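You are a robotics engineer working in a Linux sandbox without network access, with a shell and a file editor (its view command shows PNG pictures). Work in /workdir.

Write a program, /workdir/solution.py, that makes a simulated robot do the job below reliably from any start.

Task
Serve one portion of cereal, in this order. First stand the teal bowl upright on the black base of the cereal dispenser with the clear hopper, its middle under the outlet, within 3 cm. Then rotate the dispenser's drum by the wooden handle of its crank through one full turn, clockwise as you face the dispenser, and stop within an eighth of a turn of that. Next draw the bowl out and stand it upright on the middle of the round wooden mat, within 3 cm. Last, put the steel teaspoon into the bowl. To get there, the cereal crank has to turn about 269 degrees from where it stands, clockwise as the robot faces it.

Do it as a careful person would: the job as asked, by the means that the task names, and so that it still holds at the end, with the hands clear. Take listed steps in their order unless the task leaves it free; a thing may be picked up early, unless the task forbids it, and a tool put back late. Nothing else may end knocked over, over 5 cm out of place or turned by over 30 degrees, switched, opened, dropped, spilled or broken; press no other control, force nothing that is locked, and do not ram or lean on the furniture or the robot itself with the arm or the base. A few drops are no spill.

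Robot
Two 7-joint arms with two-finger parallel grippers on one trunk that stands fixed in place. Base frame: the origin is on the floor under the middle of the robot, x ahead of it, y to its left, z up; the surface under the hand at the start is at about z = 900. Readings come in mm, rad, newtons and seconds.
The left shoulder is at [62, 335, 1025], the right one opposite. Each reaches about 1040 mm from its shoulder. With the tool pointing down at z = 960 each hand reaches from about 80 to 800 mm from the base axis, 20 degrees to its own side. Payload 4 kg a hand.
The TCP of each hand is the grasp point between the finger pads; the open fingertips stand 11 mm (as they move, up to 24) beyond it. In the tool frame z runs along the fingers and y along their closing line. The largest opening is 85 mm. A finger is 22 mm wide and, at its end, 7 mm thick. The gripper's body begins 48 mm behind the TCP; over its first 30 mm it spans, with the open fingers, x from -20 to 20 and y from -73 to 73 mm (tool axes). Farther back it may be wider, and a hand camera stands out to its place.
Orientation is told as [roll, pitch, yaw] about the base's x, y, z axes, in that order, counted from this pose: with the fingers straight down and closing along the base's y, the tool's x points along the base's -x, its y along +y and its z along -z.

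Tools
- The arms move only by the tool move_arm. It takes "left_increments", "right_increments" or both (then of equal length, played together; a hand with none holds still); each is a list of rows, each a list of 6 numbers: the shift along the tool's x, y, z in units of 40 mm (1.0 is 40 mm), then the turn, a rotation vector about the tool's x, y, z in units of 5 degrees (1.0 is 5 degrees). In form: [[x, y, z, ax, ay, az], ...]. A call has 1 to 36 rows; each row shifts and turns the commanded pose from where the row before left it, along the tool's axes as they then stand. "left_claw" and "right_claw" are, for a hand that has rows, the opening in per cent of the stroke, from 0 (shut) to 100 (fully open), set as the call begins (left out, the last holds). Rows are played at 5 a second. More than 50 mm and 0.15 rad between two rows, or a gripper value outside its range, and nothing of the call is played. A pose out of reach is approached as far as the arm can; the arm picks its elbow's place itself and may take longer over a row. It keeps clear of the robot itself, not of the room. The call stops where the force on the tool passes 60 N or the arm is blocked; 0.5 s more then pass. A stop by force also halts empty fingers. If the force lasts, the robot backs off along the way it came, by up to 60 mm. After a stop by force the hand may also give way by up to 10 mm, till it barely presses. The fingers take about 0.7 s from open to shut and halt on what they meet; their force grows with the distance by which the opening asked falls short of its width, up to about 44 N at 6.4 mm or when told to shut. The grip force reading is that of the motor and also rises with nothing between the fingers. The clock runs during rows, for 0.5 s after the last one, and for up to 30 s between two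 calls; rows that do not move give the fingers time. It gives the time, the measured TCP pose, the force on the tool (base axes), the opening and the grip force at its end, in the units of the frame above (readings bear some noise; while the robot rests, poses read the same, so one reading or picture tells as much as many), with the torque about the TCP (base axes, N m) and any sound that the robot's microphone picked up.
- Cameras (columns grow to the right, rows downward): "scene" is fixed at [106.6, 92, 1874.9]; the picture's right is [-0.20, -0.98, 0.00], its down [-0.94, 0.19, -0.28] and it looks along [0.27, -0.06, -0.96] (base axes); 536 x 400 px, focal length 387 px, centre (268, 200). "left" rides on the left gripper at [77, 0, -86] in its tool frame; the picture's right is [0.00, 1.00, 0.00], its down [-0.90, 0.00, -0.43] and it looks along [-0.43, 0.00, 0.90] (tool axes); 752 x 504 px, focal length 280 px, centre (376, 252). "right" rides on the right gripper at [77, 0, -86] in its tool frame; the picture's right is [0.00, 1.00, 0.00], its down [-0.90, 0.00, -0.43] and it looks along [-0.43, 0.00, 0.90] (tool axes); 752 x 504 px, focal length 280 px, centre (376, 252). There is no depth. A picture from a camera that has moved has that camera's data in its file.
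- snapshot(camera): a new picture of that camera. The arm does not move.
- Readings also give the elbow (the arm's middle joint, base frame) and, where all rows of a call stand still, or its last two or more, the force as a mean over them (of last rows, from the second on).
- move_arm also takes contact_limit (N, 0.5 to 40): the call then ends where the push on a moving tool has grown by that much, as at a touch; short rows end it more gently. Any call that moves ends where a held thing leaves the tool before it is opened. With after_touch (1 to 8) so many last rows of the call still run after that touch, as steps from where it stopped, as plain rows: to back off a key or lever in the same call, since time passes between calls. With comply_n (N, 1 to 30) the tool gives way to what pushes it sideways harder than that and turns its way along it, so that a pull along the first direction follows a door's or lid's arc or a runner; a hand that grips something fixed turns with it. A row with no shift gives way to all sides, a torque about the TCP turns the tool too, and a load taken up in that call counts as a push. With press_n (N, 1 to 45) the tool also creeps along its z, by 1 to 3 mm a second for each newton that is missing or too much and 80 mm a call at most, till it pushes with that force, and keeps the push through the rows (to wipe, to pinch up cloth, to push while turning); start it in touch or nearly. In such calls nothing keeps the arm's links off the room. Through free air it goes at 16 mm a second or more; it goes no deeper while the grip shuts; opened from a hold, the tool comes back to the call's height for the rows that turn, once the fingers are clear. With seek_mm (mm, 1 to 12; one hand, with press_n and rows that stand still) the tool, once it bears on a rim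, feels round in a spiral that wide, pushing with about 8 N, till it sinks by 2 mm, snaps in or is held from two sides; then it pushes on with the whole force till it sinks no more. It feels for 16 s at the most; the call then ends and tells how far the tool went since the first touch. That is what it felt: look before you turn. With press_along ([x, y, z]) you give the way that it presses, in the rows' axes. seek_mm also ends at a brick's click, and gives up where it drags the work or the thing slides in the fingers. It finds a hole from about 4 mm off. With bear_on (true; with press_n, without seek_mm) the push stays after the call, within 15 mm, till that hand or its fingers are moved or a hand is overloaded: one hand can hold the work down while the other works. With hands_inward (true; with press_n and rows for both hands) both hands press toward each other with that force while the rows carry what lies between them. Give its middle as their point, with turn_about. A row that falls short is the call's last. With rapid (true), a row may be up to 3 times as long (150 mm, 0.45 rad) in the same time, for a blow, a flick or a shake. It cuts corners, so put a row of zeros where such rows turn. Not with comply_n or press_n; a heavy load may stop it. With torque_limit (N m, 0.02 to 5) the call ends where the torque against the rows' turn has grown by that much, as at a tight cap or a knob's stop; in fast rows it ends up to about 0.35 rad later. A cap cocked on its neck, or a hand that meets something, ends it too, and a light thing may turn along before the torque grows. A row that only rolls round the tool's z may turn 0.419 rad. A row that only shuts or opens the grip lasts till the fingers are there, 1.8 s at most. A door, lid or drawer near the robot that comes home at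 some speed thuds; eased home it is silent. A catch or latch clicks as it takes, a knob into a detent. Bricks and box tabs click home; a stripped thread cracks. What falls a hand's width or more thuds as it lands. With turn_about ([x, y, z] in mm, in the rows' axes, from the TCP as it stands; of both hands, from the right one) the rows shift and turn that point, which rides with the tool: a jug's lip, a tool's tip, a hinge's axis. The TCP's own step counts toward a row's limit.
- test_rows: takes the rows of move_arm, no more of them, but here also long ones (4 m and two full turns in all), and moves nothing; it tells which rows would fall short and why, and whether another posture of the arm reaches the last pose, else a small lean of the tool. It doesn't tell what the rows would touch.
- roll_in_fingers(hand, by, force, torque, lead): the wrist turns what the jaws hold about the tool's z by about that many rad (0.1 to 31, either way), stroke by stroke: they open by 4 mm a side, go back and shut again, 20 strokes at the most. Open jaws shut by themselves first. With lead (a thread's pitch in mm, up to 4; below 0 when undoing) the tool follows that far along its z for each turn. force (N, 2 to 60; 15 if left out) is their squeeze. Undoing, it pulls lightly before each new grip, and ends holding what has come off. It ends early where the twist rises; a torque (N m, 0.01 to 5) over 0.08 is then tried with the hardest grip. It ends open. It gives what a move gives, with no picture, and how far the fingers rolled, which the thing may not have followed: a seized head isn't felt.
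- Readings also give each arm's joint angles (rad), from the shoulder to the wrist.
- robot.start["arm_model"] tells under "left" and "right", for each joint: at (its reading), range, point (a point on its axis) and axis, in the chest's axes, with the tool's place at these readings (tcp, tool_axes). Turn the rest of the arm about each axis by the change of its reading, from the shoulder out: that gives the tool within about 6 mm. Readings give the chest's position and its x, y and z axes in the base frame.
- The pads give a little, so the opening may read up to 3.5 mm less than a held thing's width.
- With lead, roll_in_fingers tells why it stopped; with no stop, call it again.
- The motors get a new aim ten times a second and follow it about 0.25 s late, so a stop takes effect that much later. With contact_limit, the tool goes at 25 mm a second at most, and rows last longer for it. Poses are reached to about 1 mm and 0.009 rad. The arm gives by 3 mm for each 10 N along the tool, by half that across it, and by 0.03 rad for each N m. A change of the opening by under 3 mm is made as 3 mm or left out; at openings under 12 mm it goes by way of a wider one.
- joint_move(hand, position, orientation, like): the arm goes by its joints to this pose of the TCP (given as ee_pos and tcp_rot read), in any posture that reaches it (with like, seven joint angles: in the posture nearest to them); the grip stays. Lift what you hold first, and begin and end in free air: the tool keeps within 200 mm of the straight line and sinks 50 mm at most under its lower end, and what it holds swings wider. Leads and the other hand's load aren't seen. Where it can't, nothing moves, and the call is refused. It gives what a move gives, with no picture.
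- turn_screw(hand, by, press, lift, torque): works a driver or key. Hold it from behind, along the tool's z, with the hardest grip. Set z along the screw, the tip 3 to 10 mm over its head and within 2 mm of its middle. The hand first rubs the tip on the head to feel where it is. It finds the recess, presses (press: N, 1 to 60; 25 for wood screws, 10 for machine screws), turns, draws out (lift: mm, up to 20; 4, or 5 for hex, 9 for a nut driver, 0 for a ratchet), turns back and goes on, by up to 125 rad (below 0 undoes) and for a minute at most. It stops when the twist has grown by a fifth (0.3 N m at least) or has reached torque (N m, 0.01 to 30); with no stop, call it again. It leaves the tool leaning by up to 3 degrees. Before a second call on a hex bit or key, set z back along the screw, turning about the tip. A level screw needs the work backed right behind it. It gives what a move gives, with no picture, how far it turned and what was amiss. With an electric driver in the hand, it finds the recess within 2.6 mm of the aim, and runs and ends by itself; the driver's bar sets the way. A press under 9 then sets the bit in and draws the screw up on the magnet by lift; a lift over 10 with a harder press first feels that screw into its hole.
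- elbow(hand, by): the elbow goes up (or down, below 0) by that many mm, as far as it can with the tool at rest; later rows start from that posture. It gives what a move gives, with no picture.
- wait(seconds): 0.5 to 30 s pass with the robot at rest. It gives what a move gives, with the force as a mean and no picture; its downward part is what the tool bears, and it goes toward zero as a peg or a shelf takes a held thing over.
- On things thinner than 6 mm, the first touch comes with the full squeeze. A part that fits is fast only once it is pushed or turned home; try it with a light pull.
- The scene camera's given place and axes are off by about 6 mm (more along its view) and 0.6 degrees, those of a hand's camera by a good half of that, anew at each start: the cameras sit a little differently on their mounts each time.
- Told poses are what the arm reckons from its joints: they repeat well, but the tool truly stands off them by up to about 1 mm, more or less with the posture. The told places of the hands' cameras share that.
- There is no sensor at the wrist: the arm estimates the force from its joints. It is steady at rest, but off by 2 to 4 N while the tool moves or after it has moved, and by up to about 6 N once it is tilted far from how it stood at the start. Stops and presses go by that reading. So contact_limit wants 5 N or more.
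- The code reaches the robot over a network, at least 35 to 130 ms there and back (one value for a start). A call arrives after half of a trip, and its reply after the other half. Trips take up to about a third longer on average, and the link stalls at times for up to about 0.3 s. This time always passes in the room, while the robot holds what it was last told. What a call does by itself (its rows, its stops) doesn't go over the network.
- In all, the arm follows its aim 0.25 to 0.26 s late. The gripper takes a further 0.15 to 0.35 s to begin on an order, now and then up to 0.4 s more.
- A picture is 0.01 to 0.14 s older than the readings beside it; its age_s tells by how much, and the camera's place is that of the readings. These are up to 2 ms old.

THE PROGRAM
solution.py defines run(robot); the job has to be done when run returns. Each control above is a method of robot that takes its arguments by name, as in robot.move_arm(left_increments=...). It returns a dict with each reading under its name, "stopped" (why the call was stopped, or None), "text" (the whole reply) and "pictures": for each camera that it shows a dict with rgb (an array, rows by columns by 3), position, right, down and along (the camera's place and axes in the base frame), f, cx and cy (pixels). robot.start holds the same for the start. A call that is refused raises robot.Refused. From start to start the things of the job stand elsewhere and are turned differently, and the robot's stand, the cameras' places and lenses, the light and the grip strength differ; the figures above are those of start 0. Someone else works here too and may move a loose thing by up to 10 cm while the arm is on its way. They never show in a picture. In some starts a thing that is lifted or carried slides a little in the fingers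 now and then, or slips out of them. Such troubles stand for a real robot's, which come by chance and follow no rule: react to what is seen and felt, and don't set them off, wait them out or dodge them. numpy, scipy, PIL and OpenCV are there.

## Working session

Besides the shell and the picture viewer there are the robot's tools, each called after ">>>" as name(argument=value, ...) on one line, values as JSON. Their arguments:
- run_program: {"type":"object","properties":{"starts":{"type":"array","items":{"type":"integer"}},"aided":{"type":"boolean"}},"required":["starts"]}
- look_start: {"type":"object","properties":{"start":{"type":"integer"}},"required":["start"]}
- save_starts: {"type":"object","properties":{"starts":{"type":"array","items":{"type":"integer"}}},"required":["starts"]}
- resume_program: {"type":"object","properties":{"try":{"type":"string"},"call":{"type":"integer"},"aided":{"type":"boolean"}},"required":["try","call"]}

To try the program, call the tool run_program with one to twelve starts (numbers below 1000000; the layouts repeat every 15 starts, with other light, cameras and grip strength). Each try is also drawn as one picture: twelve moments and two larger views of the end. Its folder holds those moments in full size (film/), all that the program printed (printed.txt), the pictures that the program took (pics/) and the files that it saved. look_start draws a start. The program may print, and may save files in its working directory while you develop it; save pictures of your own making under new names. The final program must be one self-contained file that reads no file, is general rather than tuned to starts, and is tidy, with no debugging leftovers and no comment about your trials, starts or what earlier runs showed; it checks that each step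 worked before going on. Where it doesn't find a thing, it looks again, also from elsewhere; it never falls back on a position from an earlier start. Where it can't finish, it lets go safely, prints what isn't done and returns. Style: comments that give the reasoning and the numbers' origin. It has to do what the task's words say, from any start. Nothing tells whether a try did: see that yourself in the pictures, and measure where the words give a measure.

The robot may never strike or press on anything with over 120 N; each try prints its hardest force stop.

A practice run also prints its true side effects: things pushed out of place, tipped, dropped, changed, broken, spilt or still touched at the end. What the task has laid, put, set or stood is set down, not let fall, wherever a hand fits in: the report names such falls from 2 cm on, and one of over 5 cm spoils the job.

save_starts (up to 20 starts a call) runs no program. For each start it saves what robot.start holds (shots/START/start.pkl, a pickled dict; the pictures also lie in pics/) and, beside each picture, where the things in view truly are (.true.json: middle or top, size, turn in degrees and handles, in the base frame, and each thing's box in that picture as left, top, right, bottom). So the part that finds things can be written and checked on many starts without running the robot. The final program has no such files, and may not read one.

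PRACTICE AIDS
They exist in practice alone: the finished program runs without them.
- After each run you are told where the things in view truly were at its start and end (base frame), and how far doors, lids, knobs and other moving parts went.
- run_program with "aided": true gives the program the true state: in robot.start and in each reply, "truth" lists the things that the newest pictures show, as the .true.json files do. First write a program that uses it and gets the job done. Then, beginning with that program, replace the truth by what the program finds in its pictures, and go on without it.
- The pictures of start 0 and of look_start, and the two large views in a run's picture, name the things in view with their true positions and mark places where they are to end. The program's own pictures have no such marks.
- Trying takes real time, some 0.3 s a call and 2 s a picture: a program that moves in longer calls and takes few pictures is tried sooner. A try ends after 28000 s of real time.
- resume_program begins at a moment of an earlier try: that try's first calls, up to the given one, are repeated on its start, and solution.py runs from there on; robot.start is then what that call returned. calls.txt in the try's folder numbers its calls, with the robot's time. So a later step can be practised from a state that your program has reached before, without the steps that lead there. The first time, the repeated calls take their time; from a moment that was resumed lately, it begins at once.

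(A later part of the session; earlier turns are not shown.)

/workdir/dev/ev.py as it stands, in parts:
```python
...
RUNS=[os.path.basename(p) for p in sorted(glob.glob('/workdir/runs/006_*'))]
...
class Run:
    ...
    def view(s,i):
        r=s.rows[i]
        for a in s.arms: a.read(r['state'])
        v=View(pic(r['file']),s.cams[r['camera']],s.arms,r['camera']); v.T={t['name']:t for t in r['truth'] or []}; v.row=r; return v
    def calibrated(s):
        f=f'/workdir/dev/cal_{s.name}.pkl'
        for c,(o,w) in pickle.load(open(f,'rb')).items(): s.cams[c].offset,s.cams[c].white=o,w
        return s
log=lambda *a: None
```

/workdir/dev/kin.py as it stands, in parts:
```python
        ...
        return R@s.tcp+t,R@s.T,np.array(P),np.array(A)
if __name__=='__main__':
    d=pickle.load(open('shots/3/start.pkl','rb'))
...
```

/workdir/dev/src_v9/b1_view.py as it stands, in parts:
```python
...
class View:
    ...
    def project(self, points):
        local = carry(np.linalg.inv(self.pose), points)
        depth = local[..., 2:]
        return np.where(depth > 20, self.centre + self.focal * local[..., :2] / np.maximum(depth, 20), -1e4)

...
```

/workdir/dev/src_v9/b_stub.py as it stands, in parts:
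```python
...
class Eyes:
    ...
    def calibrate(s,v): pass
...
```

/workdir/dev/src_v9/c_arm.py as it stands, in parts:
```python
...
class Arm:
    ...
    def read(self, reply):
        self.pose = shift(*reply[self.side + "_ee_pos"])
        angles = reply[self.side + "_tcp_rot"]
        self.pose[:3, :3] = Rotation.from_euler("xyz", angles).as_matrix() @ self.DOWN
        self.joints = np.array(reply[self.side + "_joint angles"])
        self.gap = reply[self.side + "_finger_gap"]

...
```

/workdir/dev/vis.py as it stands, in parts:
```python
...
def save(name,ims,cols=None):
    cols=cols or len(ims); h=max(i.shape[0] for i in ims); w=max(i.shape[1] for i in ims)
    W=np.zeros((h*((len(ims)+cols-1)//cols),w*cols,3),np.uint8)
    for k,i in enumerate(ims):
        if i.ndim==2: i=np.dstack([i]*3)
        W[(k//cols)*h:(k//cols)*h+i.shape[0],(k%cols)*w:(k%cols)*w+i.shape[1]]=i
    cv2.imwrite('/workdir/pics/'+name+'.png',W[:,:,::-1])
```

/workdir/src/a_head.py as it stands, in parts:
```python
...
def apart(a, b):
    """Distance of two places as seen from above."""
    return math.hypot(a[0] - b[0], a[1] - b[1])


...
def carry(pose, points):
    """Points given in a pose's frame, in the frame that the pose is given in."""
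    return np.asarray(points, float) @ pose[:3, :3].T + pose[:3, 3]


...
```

```bash
cd /workdir; for s in 60 62 63 65 66 68 72 74; do echo "=== $s"; grep -E "^(PLAN|INJECT|TRUE|SERVED|TROUBLE|STEP put|stripe)" runs/013_start$s/log.txt | sed -E "s/'(name|size|kind|box|handles)': [^,]*,//g" | cut -c1-330 | awk '/STEP put/{p=1} p' | grep -v STEP | head -24; done; ls runs/013_start60; ls runs/013_start60/pics | wc -l
```

```text
=== 60
TROUBLE the fingers did not shut on the spoon's handle
stripe 0.9992386
SERVED False { 'centre': [472.0, -162.0, 903.0],  26.0, 6.0], 'yaw': -177.0, 'tilt': 0, 'foot_top_z': [900.0, 906.0]} [288.0, 268.0, 940.0]
INJECT 150
TROUBLE the left arm was stopped (injected slip)
stripe 0.8977816
SERVED False { 'centre': [350.0, 136.0, 903.0],  26.0, 6.0], 'yaw': -115.0, 'tilt': 0, 'foot_top_z': [900.0, 906.0]} [288.0, 268.0, 940.0]
TRUE { 'centre': [350.0, 136.0, 903.0],  26.0, 6.0], 'yaw': -115.0, 'tilt': 0, 'foot_top_z': [900.0, 906.0]} [288.0, 268.0, 940.0]
INJECT 129
TROUBLE the left arm was stopped (injected slip)
stripe 0.8707527
SERVED False { 'centre': [351.0, 155.0, 903.0],  26.0, 6.0], 'yaw': -115.0, 'tilt': 0, 'foot_top_z': [900.0, 906.0]} [288.0, 268.0, 940.0]
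TRUE { 'centre': [351.0, 155.0, 903.0],  26.0, 6.0], 'yaw': -115.0, 'tilt': 0, 'foot_top_z': [900.0, 906.0]} [288.0, 268.0, 940.0]
TROUBLE the left arm was stopped (stopped in row 5 (left hand): the held thing left the tool)
stripe 0.9795398
SERVED False { 'centre': [375.0, 125.0, 903.0],  26.0, 6.0], 'yaw': -116.0, 'tilt': 0, 'foot_top_z': [900.0, 906.0]} [288.0, 268.0, 940.0]
TRUE { 'centre': [375.0, 125.0, 903.0],  26.0, 6.0], 'yaw': -116.0, 'tilt': 0, 'foot_top_z': [900.0, 906.0]} [288.0, 268.0, 940.0]
TROUBLE the left arm was stopped (stopped in row 1 (left hand): the held thing left the tool)
stripe 0.8779571
SERVED False { 'centre': [362.0, 128.0, 903.0],  26.0, 6.0], 'yaw': -104.0, 'tilt': 0, 'foot_top_z': [900.0, 906.0]} [288.0, 268.0, 940.0]
TRUE { 'centre': [362.0, 128.0, 903.0],  26.0, 6.0], 'yaw': -104.0, 'tilt': 0, 'foot_top_z': [900.0, 906.0]} [288.0, 268.0, 940.0]
INJECT 100
TROUBLE the left arm was stopped (injected slip)
stripe 0.855803
=== 62
INJECT 156
TROUBLE the left arm was stopped (injected slip)
stripe 0.9906001
SERVED False { 'centre': [379.0, 160.0, 903.0],  26.0, 6.0], 'yaw': 45.0, 'tilt': 0, 'foot_top_z': [900.0, 906.0]} [393.0, 315.0, 940.0]
TRUE { 'centre': [379.0, 160.0, 903.0],  26.0, 6.0], 'yaw': 45.0, 'tilt': 0, 'foot_top_z': [900.0, 906.0]} [393.0, 315.0, 940.0]
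INJECT 127
TROUBLE the left arm was stopped (injected slip)
stripe 0.871505
SERVED False { 'centre': [376.0, 182.0, 903.0],  26.0, 6.0], 'yaw': 56.0, 'tilt': 0, 'foot_top_z': [900.0, 906.0]} [393.0, 315.0, 940.0]
TRUE { 'centre': [376.0, 182.0, 903.0],  26.0, 6.0], 'yaw': 56.0, 'tilt': 0, 'foot_top_z': [900.0, 906.0]} [393.0, 315.0, 940.0]
TROUBLE the left arm was stopped (stopped in row 10 (left hand): the held thing left the tool)
stripe 0.82237136
SERVED False { 'centre': [410.0, 46.0, 903.0],  26.0, 6.0], 'yaw': 52.0, 'tilt': 0, 'foot_top_z': [900.0, 906.0]} [393.0, 315.0, 940.0]
TRUE { 'centre': [410.0, 46.0, 903.0],  26.0, 6.0], 'yaw': 52.0, 'tilt': 0, 'foot_top_z': [900.0, 906.0]} [393.0, 315.0, 940.0]
INJECT 90
TROUBLE the left arm was stopped (injected slip)
stripe 1.0
SERVED False { 'centre': [429.0, 214.0, 902.0],  26.0, 6.0], 'yaw': 19.0, 'tilt': 178, 'foot_top_z': [897.0, 907.0]} [393.0, 315.0, 940.0]
TRUE { 'centre': [429.0, 214.0, 902.0],  26.0, 6.0], 'yaw': 19.0, 'tilt': 178, 'foot_top_z': [897.0, 907.0]} [393.0, 315.0, 940.0]
TROUBLE the left arm was stopped (stopped in row 11 (left hand): the held thing left the tool)
stripe 0.8404667
SERVED False { 'centre': [421.0, 42.0, 902.0],  26.0, 6.0], 'yaw': 17.0, 'tilt': 178, 'foot_top_z': [897.0, 907.0]} [393.0, 315.0, 940.0]
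TRUE { 'centre': [421.0, 42.0, 902.0],  26.0, 6.0], 'yaw': 17.0, 'tilt': 178, 'foot_top_z': [897.0, 907.0]} [393.0, 315.0, 940.0]
INJECT 82
=== 63
INJECT 152
TROUBLE the right arm was stopped (injected slip)
stripe 1.0
SERVED False { 'centre': [473.0, 23.0, 903.0],  26.0, 6.0], 'yaw': 160.0, 'tilt': 0, 'foot_top_z': [900.0, 906.0]} [409.0, 158.0, 940.0]
TRUE { 'centre': [473.0, 23.0, 903.0],  26.0, 6.0], 'yaw': 160.0, 'tilt': 0, 'foot_top_z': [900.0, 906.0]} [409.0, 158.0, 940.0]
INJECT 134
TROUBLE the left arm was stopped (injected slip)
stripe 1.0
SERVED False { 'centre': [476.0, 45.0, 903.0],  26.0, 6.0], 'yaw': 159.0, 'tilt': 0, 'foot_top_z': [900.0, 906.0]} [409.0, 158.0, 940.0]
TRUE { 'centre': [476.0, 45.0, 903.0],  26.0, 6.0], 'yaw': 159.0, 'tilt': 0, 'foot_top_z': [900.0, 906.0]} [409.0, 158.0, 940.0]
INJECT 96
TROUBLE the left arm was stopped (injected slip)
stripe 0.9948559
SERVED False { 'centre': [447.0, 96.0, 918.0],  26.0, 6.0], 'yaw': 134.0, 'tilt': 14, 'foot_top_z': [899.0, 936.0]} [408.0, 158.0, 940.0]
TRUE { 'centre': [447.0, 96.0, 918.0],  26.0, 6.0], 'yaw': 134.0, 'tilt': 14, 'foot_top_z': [899.0, 936.0]} [408.0, 158.0, 940.0]
TROUBLE the bowl has been moved from the mat
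stripe 0.95001453
SERVED False { 'centre': [448.0, -174.0, 903.0],  26.0, 6.0], 'yaw': 134.0, 'tilt': 0, 'foot_top_z': [900.0, 906.0]} [408.0, 158.0, 940.0]
TRUE { 'centre': [448.0, -174.0, 903.0],  26.0, 6.0], 'yaw': 134.0, 'tilt': 0, 'foot_top_z': [900.0, 906.0]} [408.0, 158.0, 940.0]
INJECT 82
TROUBLE the right arm was stopped (injected slip)
stripe 0.0
SERVED True { 'centre': [417.0, 113.0, 956.0],  26.0, 6.0], 'yaw': 115.0, 'tilt': 138, 'foot_top_z': [913.0, 999.0]} [408.0, 158.0, 940.0]
=== 65
INJECT 154
TROUBLE the left arm was stopped (injected slip)
stripe 0.9580121
SERVED False { 'centre': [273.0, 187.0, 903.0],  26.0, 6.0], 'yaw': 55.0, 'tilt': 0, 'foot_top_z': [900.0, 906.0]} [289.0, 341.0, 940.0]
TRUE { 'centre': [273.0, 187.0, 903.0],  26.0, 6.0], 'yaw': 55.0, 'tilt': 0, 'foot_top_z': [900.0, 906.0]} [289.0, 341.0, 940.0]
INJECT 122
TROUBLE the left arm was stopped (injected slip)
stripe 0.96374106
SERVED False { 'centre': [279.0, 230.0, 903.0],  26.0, 6.0], 'yaw': 31.0, 'tilt': 0, 'foot_top_z': [900.0, 906.0]} [289.0, 341.0, 940.0]
TRUE { 'centre': [279.0, 230.0, 903.0],  26.0, 6.0], 'yaw': 31.0, 'tilt': 0, 'foot_top_z': [900.0, 906.0]} [289.0, 341.0, 940.0]
INJECT 92
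TROUBLE the right arm was stopped (injected slip)
stripe 0.3652383
SERVED False { 'centre': [281.0, 295.0, 956.0],  26.0, 6.0], 'yaw': 63.0, 'tilt': 36, 'foot_top_z': [916.0, 997.0]} [289.0, 341.0, 940.0]
=== 66
TROUBLE the fingers did not shut on the spoon's handle
stripe 0.995535
SERVED False { 'centre': [478.0, -216.0, 903.0],  26.0, 6.0], 'yaw': 32.0, 'tilt': 0, 'foot_top_z': [900.0, 906.0]} [709.0, 140.0, 940.0]
INJECT 159
TROUBLE the left arm was stopped (injected slip)
stripe 0.8568165
SERVED False { 'centre': [604.0, 25.0, 903.0],  26.0, 6.0], 'yaw': 89.0, 'tilt': 0, 'foot_top_z': [900.0, 906.0]} [709.0, 140.0, 940.0]
TRUE { 'centre': [604.0, 25.0, 903.0],  26.0, 6.0], 'yaw': 89.0, 'tilt': 0, 'foot_top_z': [900.0, 906.0]} [709.0, 140.0, 940.0]
INJECT 131
TROUBLE the left arm was stopped (injected slip)
stripe 0.9499885
SERVED False { 'centre': [629.0, 34.0, 903.0],  26.0, 6.0], 'yaw': 123.0, 'tilt': 0, 'foot_top_z': [900.0, 906.0]} [709.0, 140.0, 940.0]
TRUE { 'centre': [629.0, 34.0, 903.0],  26.0, 6.0], 'yaw': 123.0, 'tilt': 0, 'foot_top_z': [900.0, 906.0]} [709.0, 140.0, 940.0]
TROUBLE the left arm was stopped (stopped in row 7 (left hand): the held thing left the tool)
stripe 0.9945347
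SERVED False { 'centre': [602.0, 27.0, 903.0],  26.0, 6.0], 'yaw': 110.0, 'tilt': 0, 'foot_top_z': [900.0, 906.0]} [709.0, 140.0, 940.0]
TRUE { 'centre': [602.0, 27.0, 903.0],  26.0, 6.0], 'yaw': 110.0, 'tilt': 0, 'foot_top_z': [900.0, 906.0]} [709.0, 140.0, 940.0]
INJECT 108
TROUBLE the left arm was stopped (injected slip)
stripe 0.817992
SERVED False { 'centre': [645.0, 49.0, 903.0],  26.0, 6.0], 'yaw': 140.0, 'tilt': 0, 'foot_top_z': [900.0, 906.0]} [709.0, 140.0, 940.0]
TRUE { 'centre': [645.0, 49.0, 903.0],  26.0, 6.0], 'yaw': 140.0, 'tilt': 0, 'foot_top_z': [900.0, 906.0]} [709.0, 140.0, 940.0]
INJECT 72
TROUBLE the left arm was stopped (injected slip)
=== 68
TROUBLE the right arm was stopped (stopped in row 9 (right hand): the held thing left the tool)
stripe 1.0
SERVED False { 'centre': [396.0, -265.0, 903.0],  26.0, 6.0], 'yaw': -11.0, 'tilt': 0, 'foot_top_z': [900.0, 906.0]} [314.0, 188.0, 940.0]
TRUE { 'centre': [396.0, -265.0, 903.0],  26.0, 6.0], 'yaw': -11.0, 'tilt': 0, 'foot_top_z': [900.0, 906.0]} [314.0, 188.0, 940.0]
INJECT 140
TROUBLE the right arm was stopped (injected slip)
stripe 0.8488421
SERVED False { 'centre': [332.0, 51.0, 903.0],  26.0, 6.0], 'yaw': -10.0, 'tilt': 0, 'foot_top_z': [900.0, 906.0]} [314.0, 188.0, 940.0]
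TRUE { 'centre': [332.0, 51.0, 903.0],  26.0, 6.0], 'yaw': -10.0, 'tilt': 0, 'foot_top_z': [900.0, 906.0]} [314.0, 188.0, 940.0]
INJECT 134
TROUBLE the left arm was stopped (injected slip)
stripe 0.8369691
SERVED False { 'centre': [322.0, 58.0, 903.0],  26.0, 6.0], 'yaw': -28.0, 'tilt': 0, 'foot_top_z': [900.0, 906.0]} [314.0, 188.0, 940.0]
TRUE { 'centre': [322.0, 58.0, 903.0],  26.0, 6.0], 'yaw': -28.0, 'tilt': 0, 'foot_top_z': [900.0, 906.0]} [314.0, 188.0, 940.0]
INJECT 94
TROUBLE the left arm was stopped (injected slip)
stripe 1.0
SERVED False { 'centre': [337.0, 101.0, 909.0],  26.0, 6.0], 'yaw': -145.0, 'tilt': 90, 'foot_top_z': [892.0, 926.0]} [314.0, 188.0, 940.0]
TRUE { 'centre': [337.0, 101.0, 909.0],  26.0, 6.0], 'yaw': -145.0, 'tilt': 90, 'foot_top_z': [892.0, 926.0]} [314.0, 188.0, 940.0]
TROUBLE the fingers did not shut on the spoon's handle
stripe 0.86117893
SERVED False { 'centre': [337.0, 99.0, 909.0],  26.0, 6.0], 'yaw': -146.0, 'tilt': 90, 'foot_top_z': [892.0, 926.0]} [314.0, 188.0, 940.0]
TRUE { 'centre': [337.0, 99.0, 909.0],  26.0, 6.0], 'yaw': -146.0, 'tilt': 90, 'foot_top_z': [892.0, 926.0]} [314.0, 188.0, 940.0]
TROUBLE the spoon is not where it was seen
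=== 72
INJECT 164
TROUBLE the right arm was stopped (injected slip)
stripe 0.9786567
SERVED False { 'centre': [514.0, -60.0, 903.0],  26.0, 6.0], 'yaw': -99.0, 'tilt': 0, 'foot_top_z': [900.0, 906.0]} [506.0, 105.0, 940.0]
TRUE { 'centre': [514.0, -60.0, 903.0],  26.0, 6.0], 'yaw': -99.0, 'tilt': 0, 'foot_top_z': [900.0, 906.0]} [506.0, 105.0, 940.0]
INJECT 115
TROUBLE the left arm was stopped (injected slip)
stripe 0.8526006
SERVED False { 'centre': [516.0, -44.0, 902.0],  26.0, 6.0], 'yaw': -174.0, 'tilt': 178, 'foot_top_z': [897.0, 907.0]} [506.0, 106.0, 940.0]
TRUE { 'centre': [516.0, -44.0, 902.0],  26.0, 6.0], 'yaw': -174.0, 'tilt': 178, 'foot_top_z': [897.0, 907.0]} [506.0, 106.0, 940.0]
INJECT 106
TROUBLE the left arm was stopped (injected slip)
stripe 0.87068474
SERVED False { 'centre': [538.0, -42.0, 909.0],  26.0, 6.0], 'yaw': -169.0, 'tilt': 90, 'foot_top_z': [892.0, 926.0]} [506.0, 106.0, 940.0]
TRUE { 'centre': [538.0, -42.0, 909.0],  26.0, 6.0], 'yaw': -169.0, 'tilt': 90, 'foot_top_z': [892.0, 926.0]} [506.0, 106.0, 940.0]
TROUBLE the spoon is not where it was seen
stripe 0.99585116
SERVED False { 'centre': [538.0, -42.0, 909.0],  26.0, 6.0], 'yaw': -169.0, 'tilt': 90, 'foot_top_z': [892.0, 926.0]} [506.0, 106.0, 940.0]
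TRUE { 'centre': [538.0, -42.0, 909.0],  26.0, 6.0], 'yaw': -169.0, 'tilt': 90, 'foot_top_z': [892.0, 926.0]} [506.0, 106.0, 940.0]
TROUBLE the spoon is not where it was seen
stripe 0.79659164
SERVED False { 'centre': [538.0, -42.0, 909.0],  26.0, 6.0], 'yaw': -169.0, 'tilt': 90, 'foot_top_z': [892.0, 926.0]} [506.0, 106.0, 940.0]
TRUE { 'centre': [538.0, -42.0, 909.0],  26.0, 6.0], 'yaw': -169.0, 'tilt': 90, 'foot_top_z': [892.0, 926.0]} [506.0, 106.0, 940.0]
TROUBLE the spoon is not where it was seen
=== 74
TROUBLE the right arm was stopped (stopped in row 20 (right hand): the held thing left the tool)
stripe 0.9649924
SERVED False { 'centre': [505.0, -17.0, 903.0],  26.0, 6.0], 'yaw': -165.0, 'tilt': 0, 'foot_top_z': [900.0, 906.0]} [495.0, 283.0, 940.0]
TRUE { 'centre': [505.0, -17.0, 903.0],  26.0, 6.0], 'yaw': -165.0, 'tilt': 0, 'foot_top_z': [900.0, 906.0]} [495.0, 283.0, 940.0]
INJECT 146
TROUBLE the left arm was stopped (injected slip)
stripe 0.76373374
SERVED False { 'centre': [506.0, 137.0, 903.0],  26.0, 6.0], 'yaw': -164.0, 'tilt': 0, 'foot_top_z': [900.0, 906.0]} [495.0, 283.0, 940.0]
TRUE { 'centre': [506.0, 137.0, 903.0],  26.0, 6.0], 'yaw': -164.0, 'tilt': 0, 'foot_top_z': [900.0, 906.0]} [495.0, 283.0, 940.0]
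INJECT 127
TROUBLE the left arm was stopped (injected slip)
stripe 0.8754138
SERVED False { 'centre': [516.0, 159.0, 903.0],  26.0, 6.0], 'yaw': -166.0, 'tilt': 0, 'foot_top_z': [900.0, 906.0]} [495.0, 283.0, 940.0]
TRUE { 'centre': [516.0, 159.0, 903.0],  26.0, 6.0], 'yaw': -166.0, 'tilt': 0, 'foot_top_z': [900.0, 906.0]} [495.0, 283.0, 940.0]
TROUBLE the left arm was stopped (stopped in row 9 (left hand): the held thing left the tool)
stripe 0.9580163
SERVED False { 'centre': [523.0, 159.0, 903.0],  26.0, 6.0], 'yaw': -160.0, 'tilt': 0, 'foot_top_z': [900.0, 906.0]} [495.0, 283.0, 940.0]
TRUE { 'centre': [523.0, 159.0, 903.0],  26.0, 6.0], 'yaw': -160.0, 'tilt': 0, 'foot_top_z': [900.0, 906.0]} [495.0, 283.0, 940.0]
INJECT 101
TROUBLE the left arm was stopped (injected slip)
stripe 0.7877589
SERVED False { 'centre': [547.0, 189.0, 909.0],  26.0, 6.0], 'yaw': -137.0, 'tilt': 90, 'foot_top_z': [892.0, 926.0]} [495.0, 283.0, 940.0]
TRUE { 'centre': [547.0, 189.0, 909.0],  26.0, 6.0], 'yaw': -137.0, 'tilt': 90, 'foot_top_z': [892.0, 926.0]} [495.0, 283.0, 940.0]
TROUBLE the spoon is not where it was seen
calls.txt
film
film.png
log.txt
pics
printed.txt
solution.py
views.jsonl
370
```

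```bash
cd /workdir; cat dev/ev.py dev/t_show.py dev/vis.py dev/t_cal.py; ls dev
```

```text
"""Offline helpers: build Views from a run's pictures."""
import sys,os,json,pickle,glob,numpy as np,cv2,time
sys.path.insert(0,'/workdir/dev')
from data import *; from vis import save
src=''.join(open(f).read() for f in ['/workdir/src/a_head.py',*sorted(glob.glob('/workdir/src/b[0-9]_*.py')),'/workdir/src/c_arm.py'])
exec(compile(src,'src','exec'),globals())
RUNS=[os.path.basename(p) for p in sorted(glob.glob('/workdir/runs/006_*'))]
class R0:
    start=pickle.load(open('/workdir/shots/0/start.pkl','rb'))
class Run:
    def __init__(s,name):
        s.name=name; s.rows=run_views(name); s.arms=Arm(R0,'left'),Arm(R0,'right'); s.cams={c:Camera() for c in('left','right','scene')}
        s.T={}
        for r in s.rows[:9]:
            for t in r['truth'] or []: s.T.setdefault(t['name'],t)
    def view(s,i):
        r=s.rows[i]
        for a in s.arms: a.read(r['state'])
        v=View(pic(r['file']),s.cams[r['camera']],s.arms,r['camera']); v.T={t['name']:t for t in r['truth'] or []}; v.row=r; return v
    def calibrated(s):
        f=f'/workdir/dev/cal_{s.name}.pkl'
        for c,(o,w) in pickle.load(open(f,'rb')).items(): s.cams[c].offset,s.cams[c].white=o,w
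        return s
log=lambda *a: None
from ev import *
r=Run(sys.argv[1]).calibrated()
if len(sys.argv)==2:
    for i,x in enumerate(r.rows): print(i,x['n'],x['camera'],x['who'],end=' | ')
else:
    ims=[]
    for i in map(int,sys.argv[2:]):
        v=r.view(i); a=v.rgb.copy(); a[v.free==0,0]=np.minimum(a[v.free==0,0].astype(int)+50,255); ims.append(cv2.resize(a,None,fx=.75,fy=.75,interpolation=cv2.INTER_AREA))
    save('m',ims,3)
import numpy as np, json, cv2
def load(path):
    d=json.load(open(path+'.json')); d={k:np.array(v) if isinstance(v,list) else v for k,v in d.items()}
    d['rgb']=cv2.imread(path+'.png')[:,:,::-1].copy(); return d
def proj(p,X):
    D=np.asarray(X,float)-p['position']; z=D@p['along']
    return np.stack([p['cx']+p['f']*(D@p['right'])/z,p['cy']+p['f']*(D@p['down'])/z],-1)
def plane(p,o,a,b,ra,rb,res=0.4,grid=20,gain=1.0):
    A=np.arange(ra[0],ra[1],res); B=np.arange(rb[1],rb[0],-res)
    X=np.array(o,float)+A[None,:,None]*np.array(a,float)+B[:,None,None]*np.array(b,float)
    uv=proj(p,X).astype(np.float32)-0.5
    im=cv2.remap(p['rgb'],uv[...,0],uv[...,1],cv2.INTER_CUBIC)
    im=(255*(im/255.)**gain).astype(np.uint8); ov=im.copy()
    for v in range(int(np.ceil(ra[0]/grid))*grid,int(ra[1]),grid):
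        c=int((v-ra[0])/res); cv2.line(ov,(c,0),(c,len(B)),(0,255,0),1); cv2.putText(im,str(v),(c+1,12),0,.38,(255,255,0)); cv2.putText(ov,str(v),(c+1,12),0,.38,(255,255,0))
    for v in range(int(np.ceil(rb[0]/grid))*grid,int(rb[1]),grid):
        c=int((rb[1]-v)/res); cv2.line(ov,(0,c),(len(A),c),(0,255,0),1); cv2.putText(im,str(v),(0,c-2),0,.38,(255,255,0)); cv2.putText(ov,str(v),(0,c-2),0,.38,(255,255,0))
    return cv2.addWeighted(im,.7,ov,.3,0)
def save(name,ims,cols=None):
    cols=cols or len(ims); h=max(i.shape[0] for i in ims); w=max(i.shape[1] for i in ims)
    W=np.zeros((h*((len(ims)+cols-1)//cols),w*cols,3),np.uint8)
    for k,i in enumerate(ims):
        if i.ndim==2: i=np.dstack([i]*3)
        W[(k//cols)*h:(k//cols)*h+i.shape[0],(k%cols)*w:(k%cols)*w+i.shape[1]]=i
    cv2.imwrite('/workdir/pics/'+name+'.png',W[:,:,::-1])
from ev import *
for n in (sys.argv[1:] or RUNS):
    r=Run(n); V=[r.view(i) for i in range(min(7,len(r.rows)))]
    V+=[View(pic(f'/workdir/runs/{n}/pics/000_{c}.png'),r.cams[c],[],c) for c in ()]
    t=time.time(); top=calibrate(V,900.); res=calibrate.res
    print(n,len(V),'top %.1f'%top,'n',len(res)//2,'mad %.2f px p95 %.2f'%(np.median(abs(res)),np.percentile(abs(res),95)),*[k.offset[:3,3].round(1) for k in r.cams.values()])
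    pickle.dump({c:(k.offset,k.white) for c,k in r.cams.items()},open(f'/workdir/dev/cal_{n}.pkl','wb'))
cal_006_start16.pkl
cal_006_start17.pkl
cal_006_start18.pkl
cal_006_start20.pkl
cal_006_start21.pkl
cal_006_start22.pkl
cal_006_start23.pkl
cal_006_start24.pkl
cal_006_start25.pkl
cal_006_start26.pkl
cal_006_start27.pkl
cal_006_start29.pkl
cal_007_start16.pkl
cal_007_start17.pkl
cal_007_start18.pkl
cal_007_start20.pkl
cal_007_start24.pkl
cal_007_start25.pkl
d_job_old.py
d_job_v8.py
data.py
dbg1.py
dbg2.py
dbg3.py
ev.py
fake.py
far.txt
kin.py
lib0.py
lib1.py
sol_v9.py
sp.pkl
sp0.pkl
sp1.pkl
src_v9
t_base.py
t_bowl.py
t_cal.py
t_col.py
t_crop.py
t_dims.py
t_dims2.py
t_disp.py
t_near.py
t_obs.py
t_show.py
t_spoon.py
t_x.py
vis.py
```

```bash
cd /workdir/dev; cat data.py; cat > t_cal.py <<'E'
from ev import *
for n in (sys.argv[1:] or RUNS):
    r=Run(n); V=[r.view(i) for i in range(min(7,len(r.rows)))]
    top=calibrate(V,900.)
    print(n,len(V),'top %.1f'%top,*[k.offset[:3,3].round(1) for k in r.cams.values()])
    pickle.dump({c:(k.offset,k.white) for c,k in r.cams.items()},open(f'/workdir/dev/cal_{n}.pkl','wb'))
E
sed -i "s#runs/006_\*#runs/013_*#" ev.py; time python t_cal.py; python t_show.py 013_start60 | cut -c1-3000
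```

```text
"""Load a run's pictures with their truth and robot state."""
import json,glob,os,numpy as np,cv2
def pic(path):
    d=json.load(open(path[:-4]+'.json')); d['rgb']=cv2.imread(path)[:,:,::-1].copy(); return d
def run_views(run):
    files=sorted(glob.glob(f'/workdir/runs/{run}/pics/*.png'),key=lambda p:(int(os.path.basename(p).split('_')[0]),p))
    rows=[json.loads(l) for l in open(f'/workdir/runs/{run}/views.jsonl')]
    files=[f for f in files if not os.path.basename(f).startswith('000')]
    for f,r in zip(files,rows):
        assert r['camera'] in f,(f,r['camera']); r['file']=f
    return rows[:len(files)]
013_start60 7 top 900.0 [ 0.4 -2.2  4.7] [ 2.  -0.5  6.2] [-4.8 -2.2 -0.2]
013_start62 7 top 900.0 [-2.2  0.5 -4.9] [-1.1 -0.8  1.7] [4.2 0.1 3.1]
013_start63 7 top 900.0 [-2.5  2.6  5.7] [0.1 1.6 4.4] [-1.6 -4.1  2. ]
013_start65 7 top 900.0 [-1.1 -2.8  4.9] [-1.8  2.1  6.9] [ 1.1 -6.5 -9.1]
013_start66 7 top 900.0 [0.6 1.9 3.5] [-2.  -0.9 -0.7] [-1.2 -2.7  2.7]
013_start68 7 top 900.0 [ 1.1 -0.6 -5. ] [-0.2  3.1  1.7] [-4.4  4.4 -3.5]
013_start72 7 top 900.0 [-3.  -0.4  6.1] [ 0.1 -4.8 -3.3] [ 4.2 -1.8 13.3]
013_start74 7 top 900.0 [ 5.6  0.9 -1. ] [ 0.4  3.2 -4.8] [ 1.4 -1.   5.9]
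0 5 left look_over look | 1 7 left look_over look | 2 11 right look_over look | 3 13 right look_over look | 4 16 left look_over look | 5 17 right look_over look | 6 18 scene look_over look | 7 21 left look_at look | 8 26 right look_at look | 9 29 left find look | 10 30 right find look | 11 31 scene find look | 12 36 left grasp_bowl look | 13 38 left grasp_bowl look | 14 42 left bowl_in_hand look | 15 44 left bowl_in_hand look | 16 45 left moved look | 17 46 right moved look | 18 47 scene moved look | 19 58 left look_at look | 20 63 right look_at look | 21 66 left find look | 22 67 right find look | 23 68 scene find look | 24 77 right grasp_bowl look | 25 79 right grasp_bowl look | 26 83 right bowl_in_hand look | 27 84 left moved look | 28 85 right moved look | 29 86 scene moved look | 30 88 right bowl_in_hand look | 31 102 left look_at look | 32 107 right look_at look | 33 117 left turn_crank look | 34 118 right turn_crank look | 35 119 scene turn_crank look | 36 134 left look_at look | 37 139 right look_at look | 38 142 left find look | 39 143 right find look | 40 144 scene find look | 41 145 left find look | 42 146 right find look | 43 147 scene find look | 44 154 left grasp_bowl look | 45 156 left grasp_bowl look | 46 160 left bowl_in_hand look | 47 162 left bowl_in_hand look | 48 163 left <lambda> look | 49 164 right <lambda> look | 50 165 scene <lambda> look | 51 176 left look_at look | 52 181 right look_at look | 53 184 left find look | 54 185 right find look | 55 186 scene find look | 56 187 left find look | 57 188 right find look | 58 189 scene find look | 59 190 left find look | 60 191 right find look | 61 192 scene find look | 62 197 left grasp_bowl look | 63 199 left grasp_bowl look | 64 203 left bowl_in_hand look | 65 205 left bowl_in_hand look | 66 206 left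 <lambda> look | 67 207 right <lambda> look | 68 208 scene <lambda> look | 69 210 left bowl_in_hand look | 70 219 left bowl_onto_mat look | 71 220 right bowl_onto_mat look | 72 221 scene bowl_onto_mat look | 73 227 left aim_at_spoon look | 74 229 left aim_at_spoon look | 75 242 left look_at look | 76 246 left look_over look | 77 248 left look_over look | 78 252 right look_over look | 79 254 right look_over look | 80 257 left look_over look | 81 258 right look_over look | 82 259 scene look_over look | 83 268 left aim_at_spoon look | 84 270 left aim_at_spoon look | 85 277 left move_spoon look | 86 278 right move_spoon look | 87 279 scene move_spoon look | 88 291 left look_at look | 89 294 left look_over look | 90 296 left look_over look | 91 300 right look_over look | 92 302 right look_over look | 93 305 left look_over look | 94 306 right look_over look | 95 307 scene look_over look | 96 309 left look_at look | 97 311 left look_at look | 98 317 left aim_at_spoon look | 99 319 left aim_at_spoon look | 100 326 left move_spoon look | 101 327 right move_spoon look | 102 328 scene move_spoon look | 103 338 left look_at look | 104 342 left look_over look | 105 344 left look_over look | 106
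real	0m19.912s
user	0m18.435s
sys	0m0.831s
```

```bash
cd /workdir/dev; cat > eps.py <<'E'
from ev import *
import ast,re
def episodes():
    out=[]
    for n in RUNS:
        r=Run(n).calibrated(); last=0; L=open(f'/workdir/runs/{n}/log.txt').read().split('\n'); byn={x['n']:i for i,x in enumerate(r.rows)}; seen=[]
        snaps=[]
        for l in L:
            m=re.match(r'(\d+) snap',l)
            if m: snaps.append(byn.get(int(m[1])))
            if l.startswith('TRUE') or l.startswith('SERVED'):
                t=ast.literal_eval(l[l.index('{'):l.rindex('}')+1]); b=ast.literal_eval(l[l.rindex('}')+1:].strip())
                if l.startswith('TRUE'):
                    if seen and np.allclose(seen[-1],t['centre'],atol=4): continue
                    seen.append(t['centre']); out.append(dict(run=r,idx=snaps[-10:],t=t,bowl=b,kind='fallen'))
                elif t['foot_top_z'][1]>960: out.append(dict(run=r,idx=snaps[-1:],t=t,bowl=b,kind='in'))
    return out
def crop(v,c,half=110,size=250):
    p=v.project(np.array(c,float)); d=carry(np.linalg.inv(v.pose),c)[2]; h=half*v.focal/d
    M=np.array([[2*h/size,0,p[0]-h],[0,2*h/size,p[1]-h]])
    return cv2.warpAffine(v.rgb,M,(size,size),flags=cv2.INTER_CUBIC|cv2.WARP_INVERSE_MAP)
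if __name__=='__main__':
    E=episodes(); ims=[]
    for k,e in enumerate(E): print(k,e['run'].name[-2:],e['kind'],e['t']['centre'],e['t']['tilt'],e['t']['foot_top_z'],round(apart(e['t']['centre'],e['bowl'])))
E
python eps.py
```

```text
0 60 fallen [350.0, 136.0, 903.0] 0 [900.0, 906.0] 146
1 60 fallen [351.0, 155.0, 903.0] 0 [900.0, 906.0] 129
2 60 fallen [375.0, 125.0, 903.0] 0 [900.0, 906.0] 167
3 60 fallen [362.0, 128.0, 903.0] 0 [900.0, 906.0] 158
4 60 fallen [369.0, 221.0, 909.0] 90 [892.0, 926.0] 94
5 62 fallen [379.0, 160.0, 903.0] 0 [900.0, 906.0] 156
6 62 fallen [376.0, 182.0, 903.0] 0 [900.0, 906.0] 134
7 62 fallen [410.0, 46.0, 903.0] 0 [900.0, 906.0] 270
8 62 fallen [429.0, 214.0, 902.0] 178 [897.0, 907.0] 107
9 62 fallen [421.0, 42.0, 902.0] 178 [897.0, 907.0] 274
10 62 in [391.0, 261.0, 958.0] 139 [913.0, 1002.0] 54
11 63 fallen [473.0, 23.0, 903.0] 0 [900.0, 906.0] 149
12 63 fallen [476.0, 45.0, 903.0] 0 [900.0, 906.0] 131
13 63 fallen [447.0, 96.0, 918.0] 14 [899.0, 936.0] 73
14 63 fallen [448.0, -174.0, 903.0] 0 [900.0, 906.0] 334
15 63 in [417.0, 113.0, 956.0] 138 [913.0, 999.0] 46
16 65 fallen [273.0, 187.0, 903.0] 0 [900.0, 906.0] 155
17 65 fallen [279.0, 230.0, 903.0] 0 [900.0, 906.0] 111
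18 65 in [281.0, 295.0, 956.0] 36 [916.0, 997.0] 47
19 66 fallen [604.0, 25.0, 903.0] 0 [900.0, 906.0] 156
20 66 fallen [629.0, 34.0, 903.0] 0 [900.0, 906.0] 133
21 66 fallen [602.0, 27.0, 903.0] 0 [900.0, 906.0] 156
22 66 fallen [645.0, 49.0, 903.0] 0 [900.0, 906.0] 111
23 68 fallen [396.0, -265.0, 903.0] 0 [900.0, 906.0] 460
24 68 fallen [332.0, 51.0, 903.0] 0 [900.0, 906.0] 138
25 68 fallen [322.0, 58.0, 903.0] 0 [900.0, 906.0] 130
26 68 fallen [337.0, 101.0, 909.0] 90 [892.0, 926.0] 90
27 68 fallen [356.0, -64.0, 909.0] 90 [892.0, 926.0] 255
28 72 fallen [514.0, -60.0, 903.0] 0 [900.0, 906.0] 165
29 72 fallen [516.0, -44.0, 902.0] 178 [897.0, 907.0] 150
30 72 fallen [538.0, -42.0, 909.0] 90 [892.0, 926.0] 151
31 74 fallen [505.0, -17.0, 903.0] 0 [900.0, 906.0] 300
32 74 fallen [506.0, 137.0, 903.0] 0 [900.0, 906.0] 146
33 74 fallen [516.0, 159.0, 903.0] 0 [900.0, 906.0] 126
34 74 fallen [523.0, 159.0, 903.0] 0 [900.0, 906.0] 127
35 74 fallen [547.0, 189.0, 909.0] 90 [892.0, 926.0] 107
```

```bash
cd /workdir/dev; cat > t_e.py <<'E'
from eps import *
E=episodes(); ims=[]
for k in map(int,sys.argv[1:]):
    e=E[k]; r=e['run']
    for i in (e['idx'][-2:] if e['kind']=='fallen' else e['idx']):
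        v=r.view(i); a=crop(v,e['t']['centre'],100,300); cv2.putText(a,str(k),(3,15),0,.5,(255,0,0),2); ims.append(a)
save('m',ims,5)
E
python t_e.py 4 8 13 17 22 26 27 30 35 10 15 18
```

```text
(no output)
```

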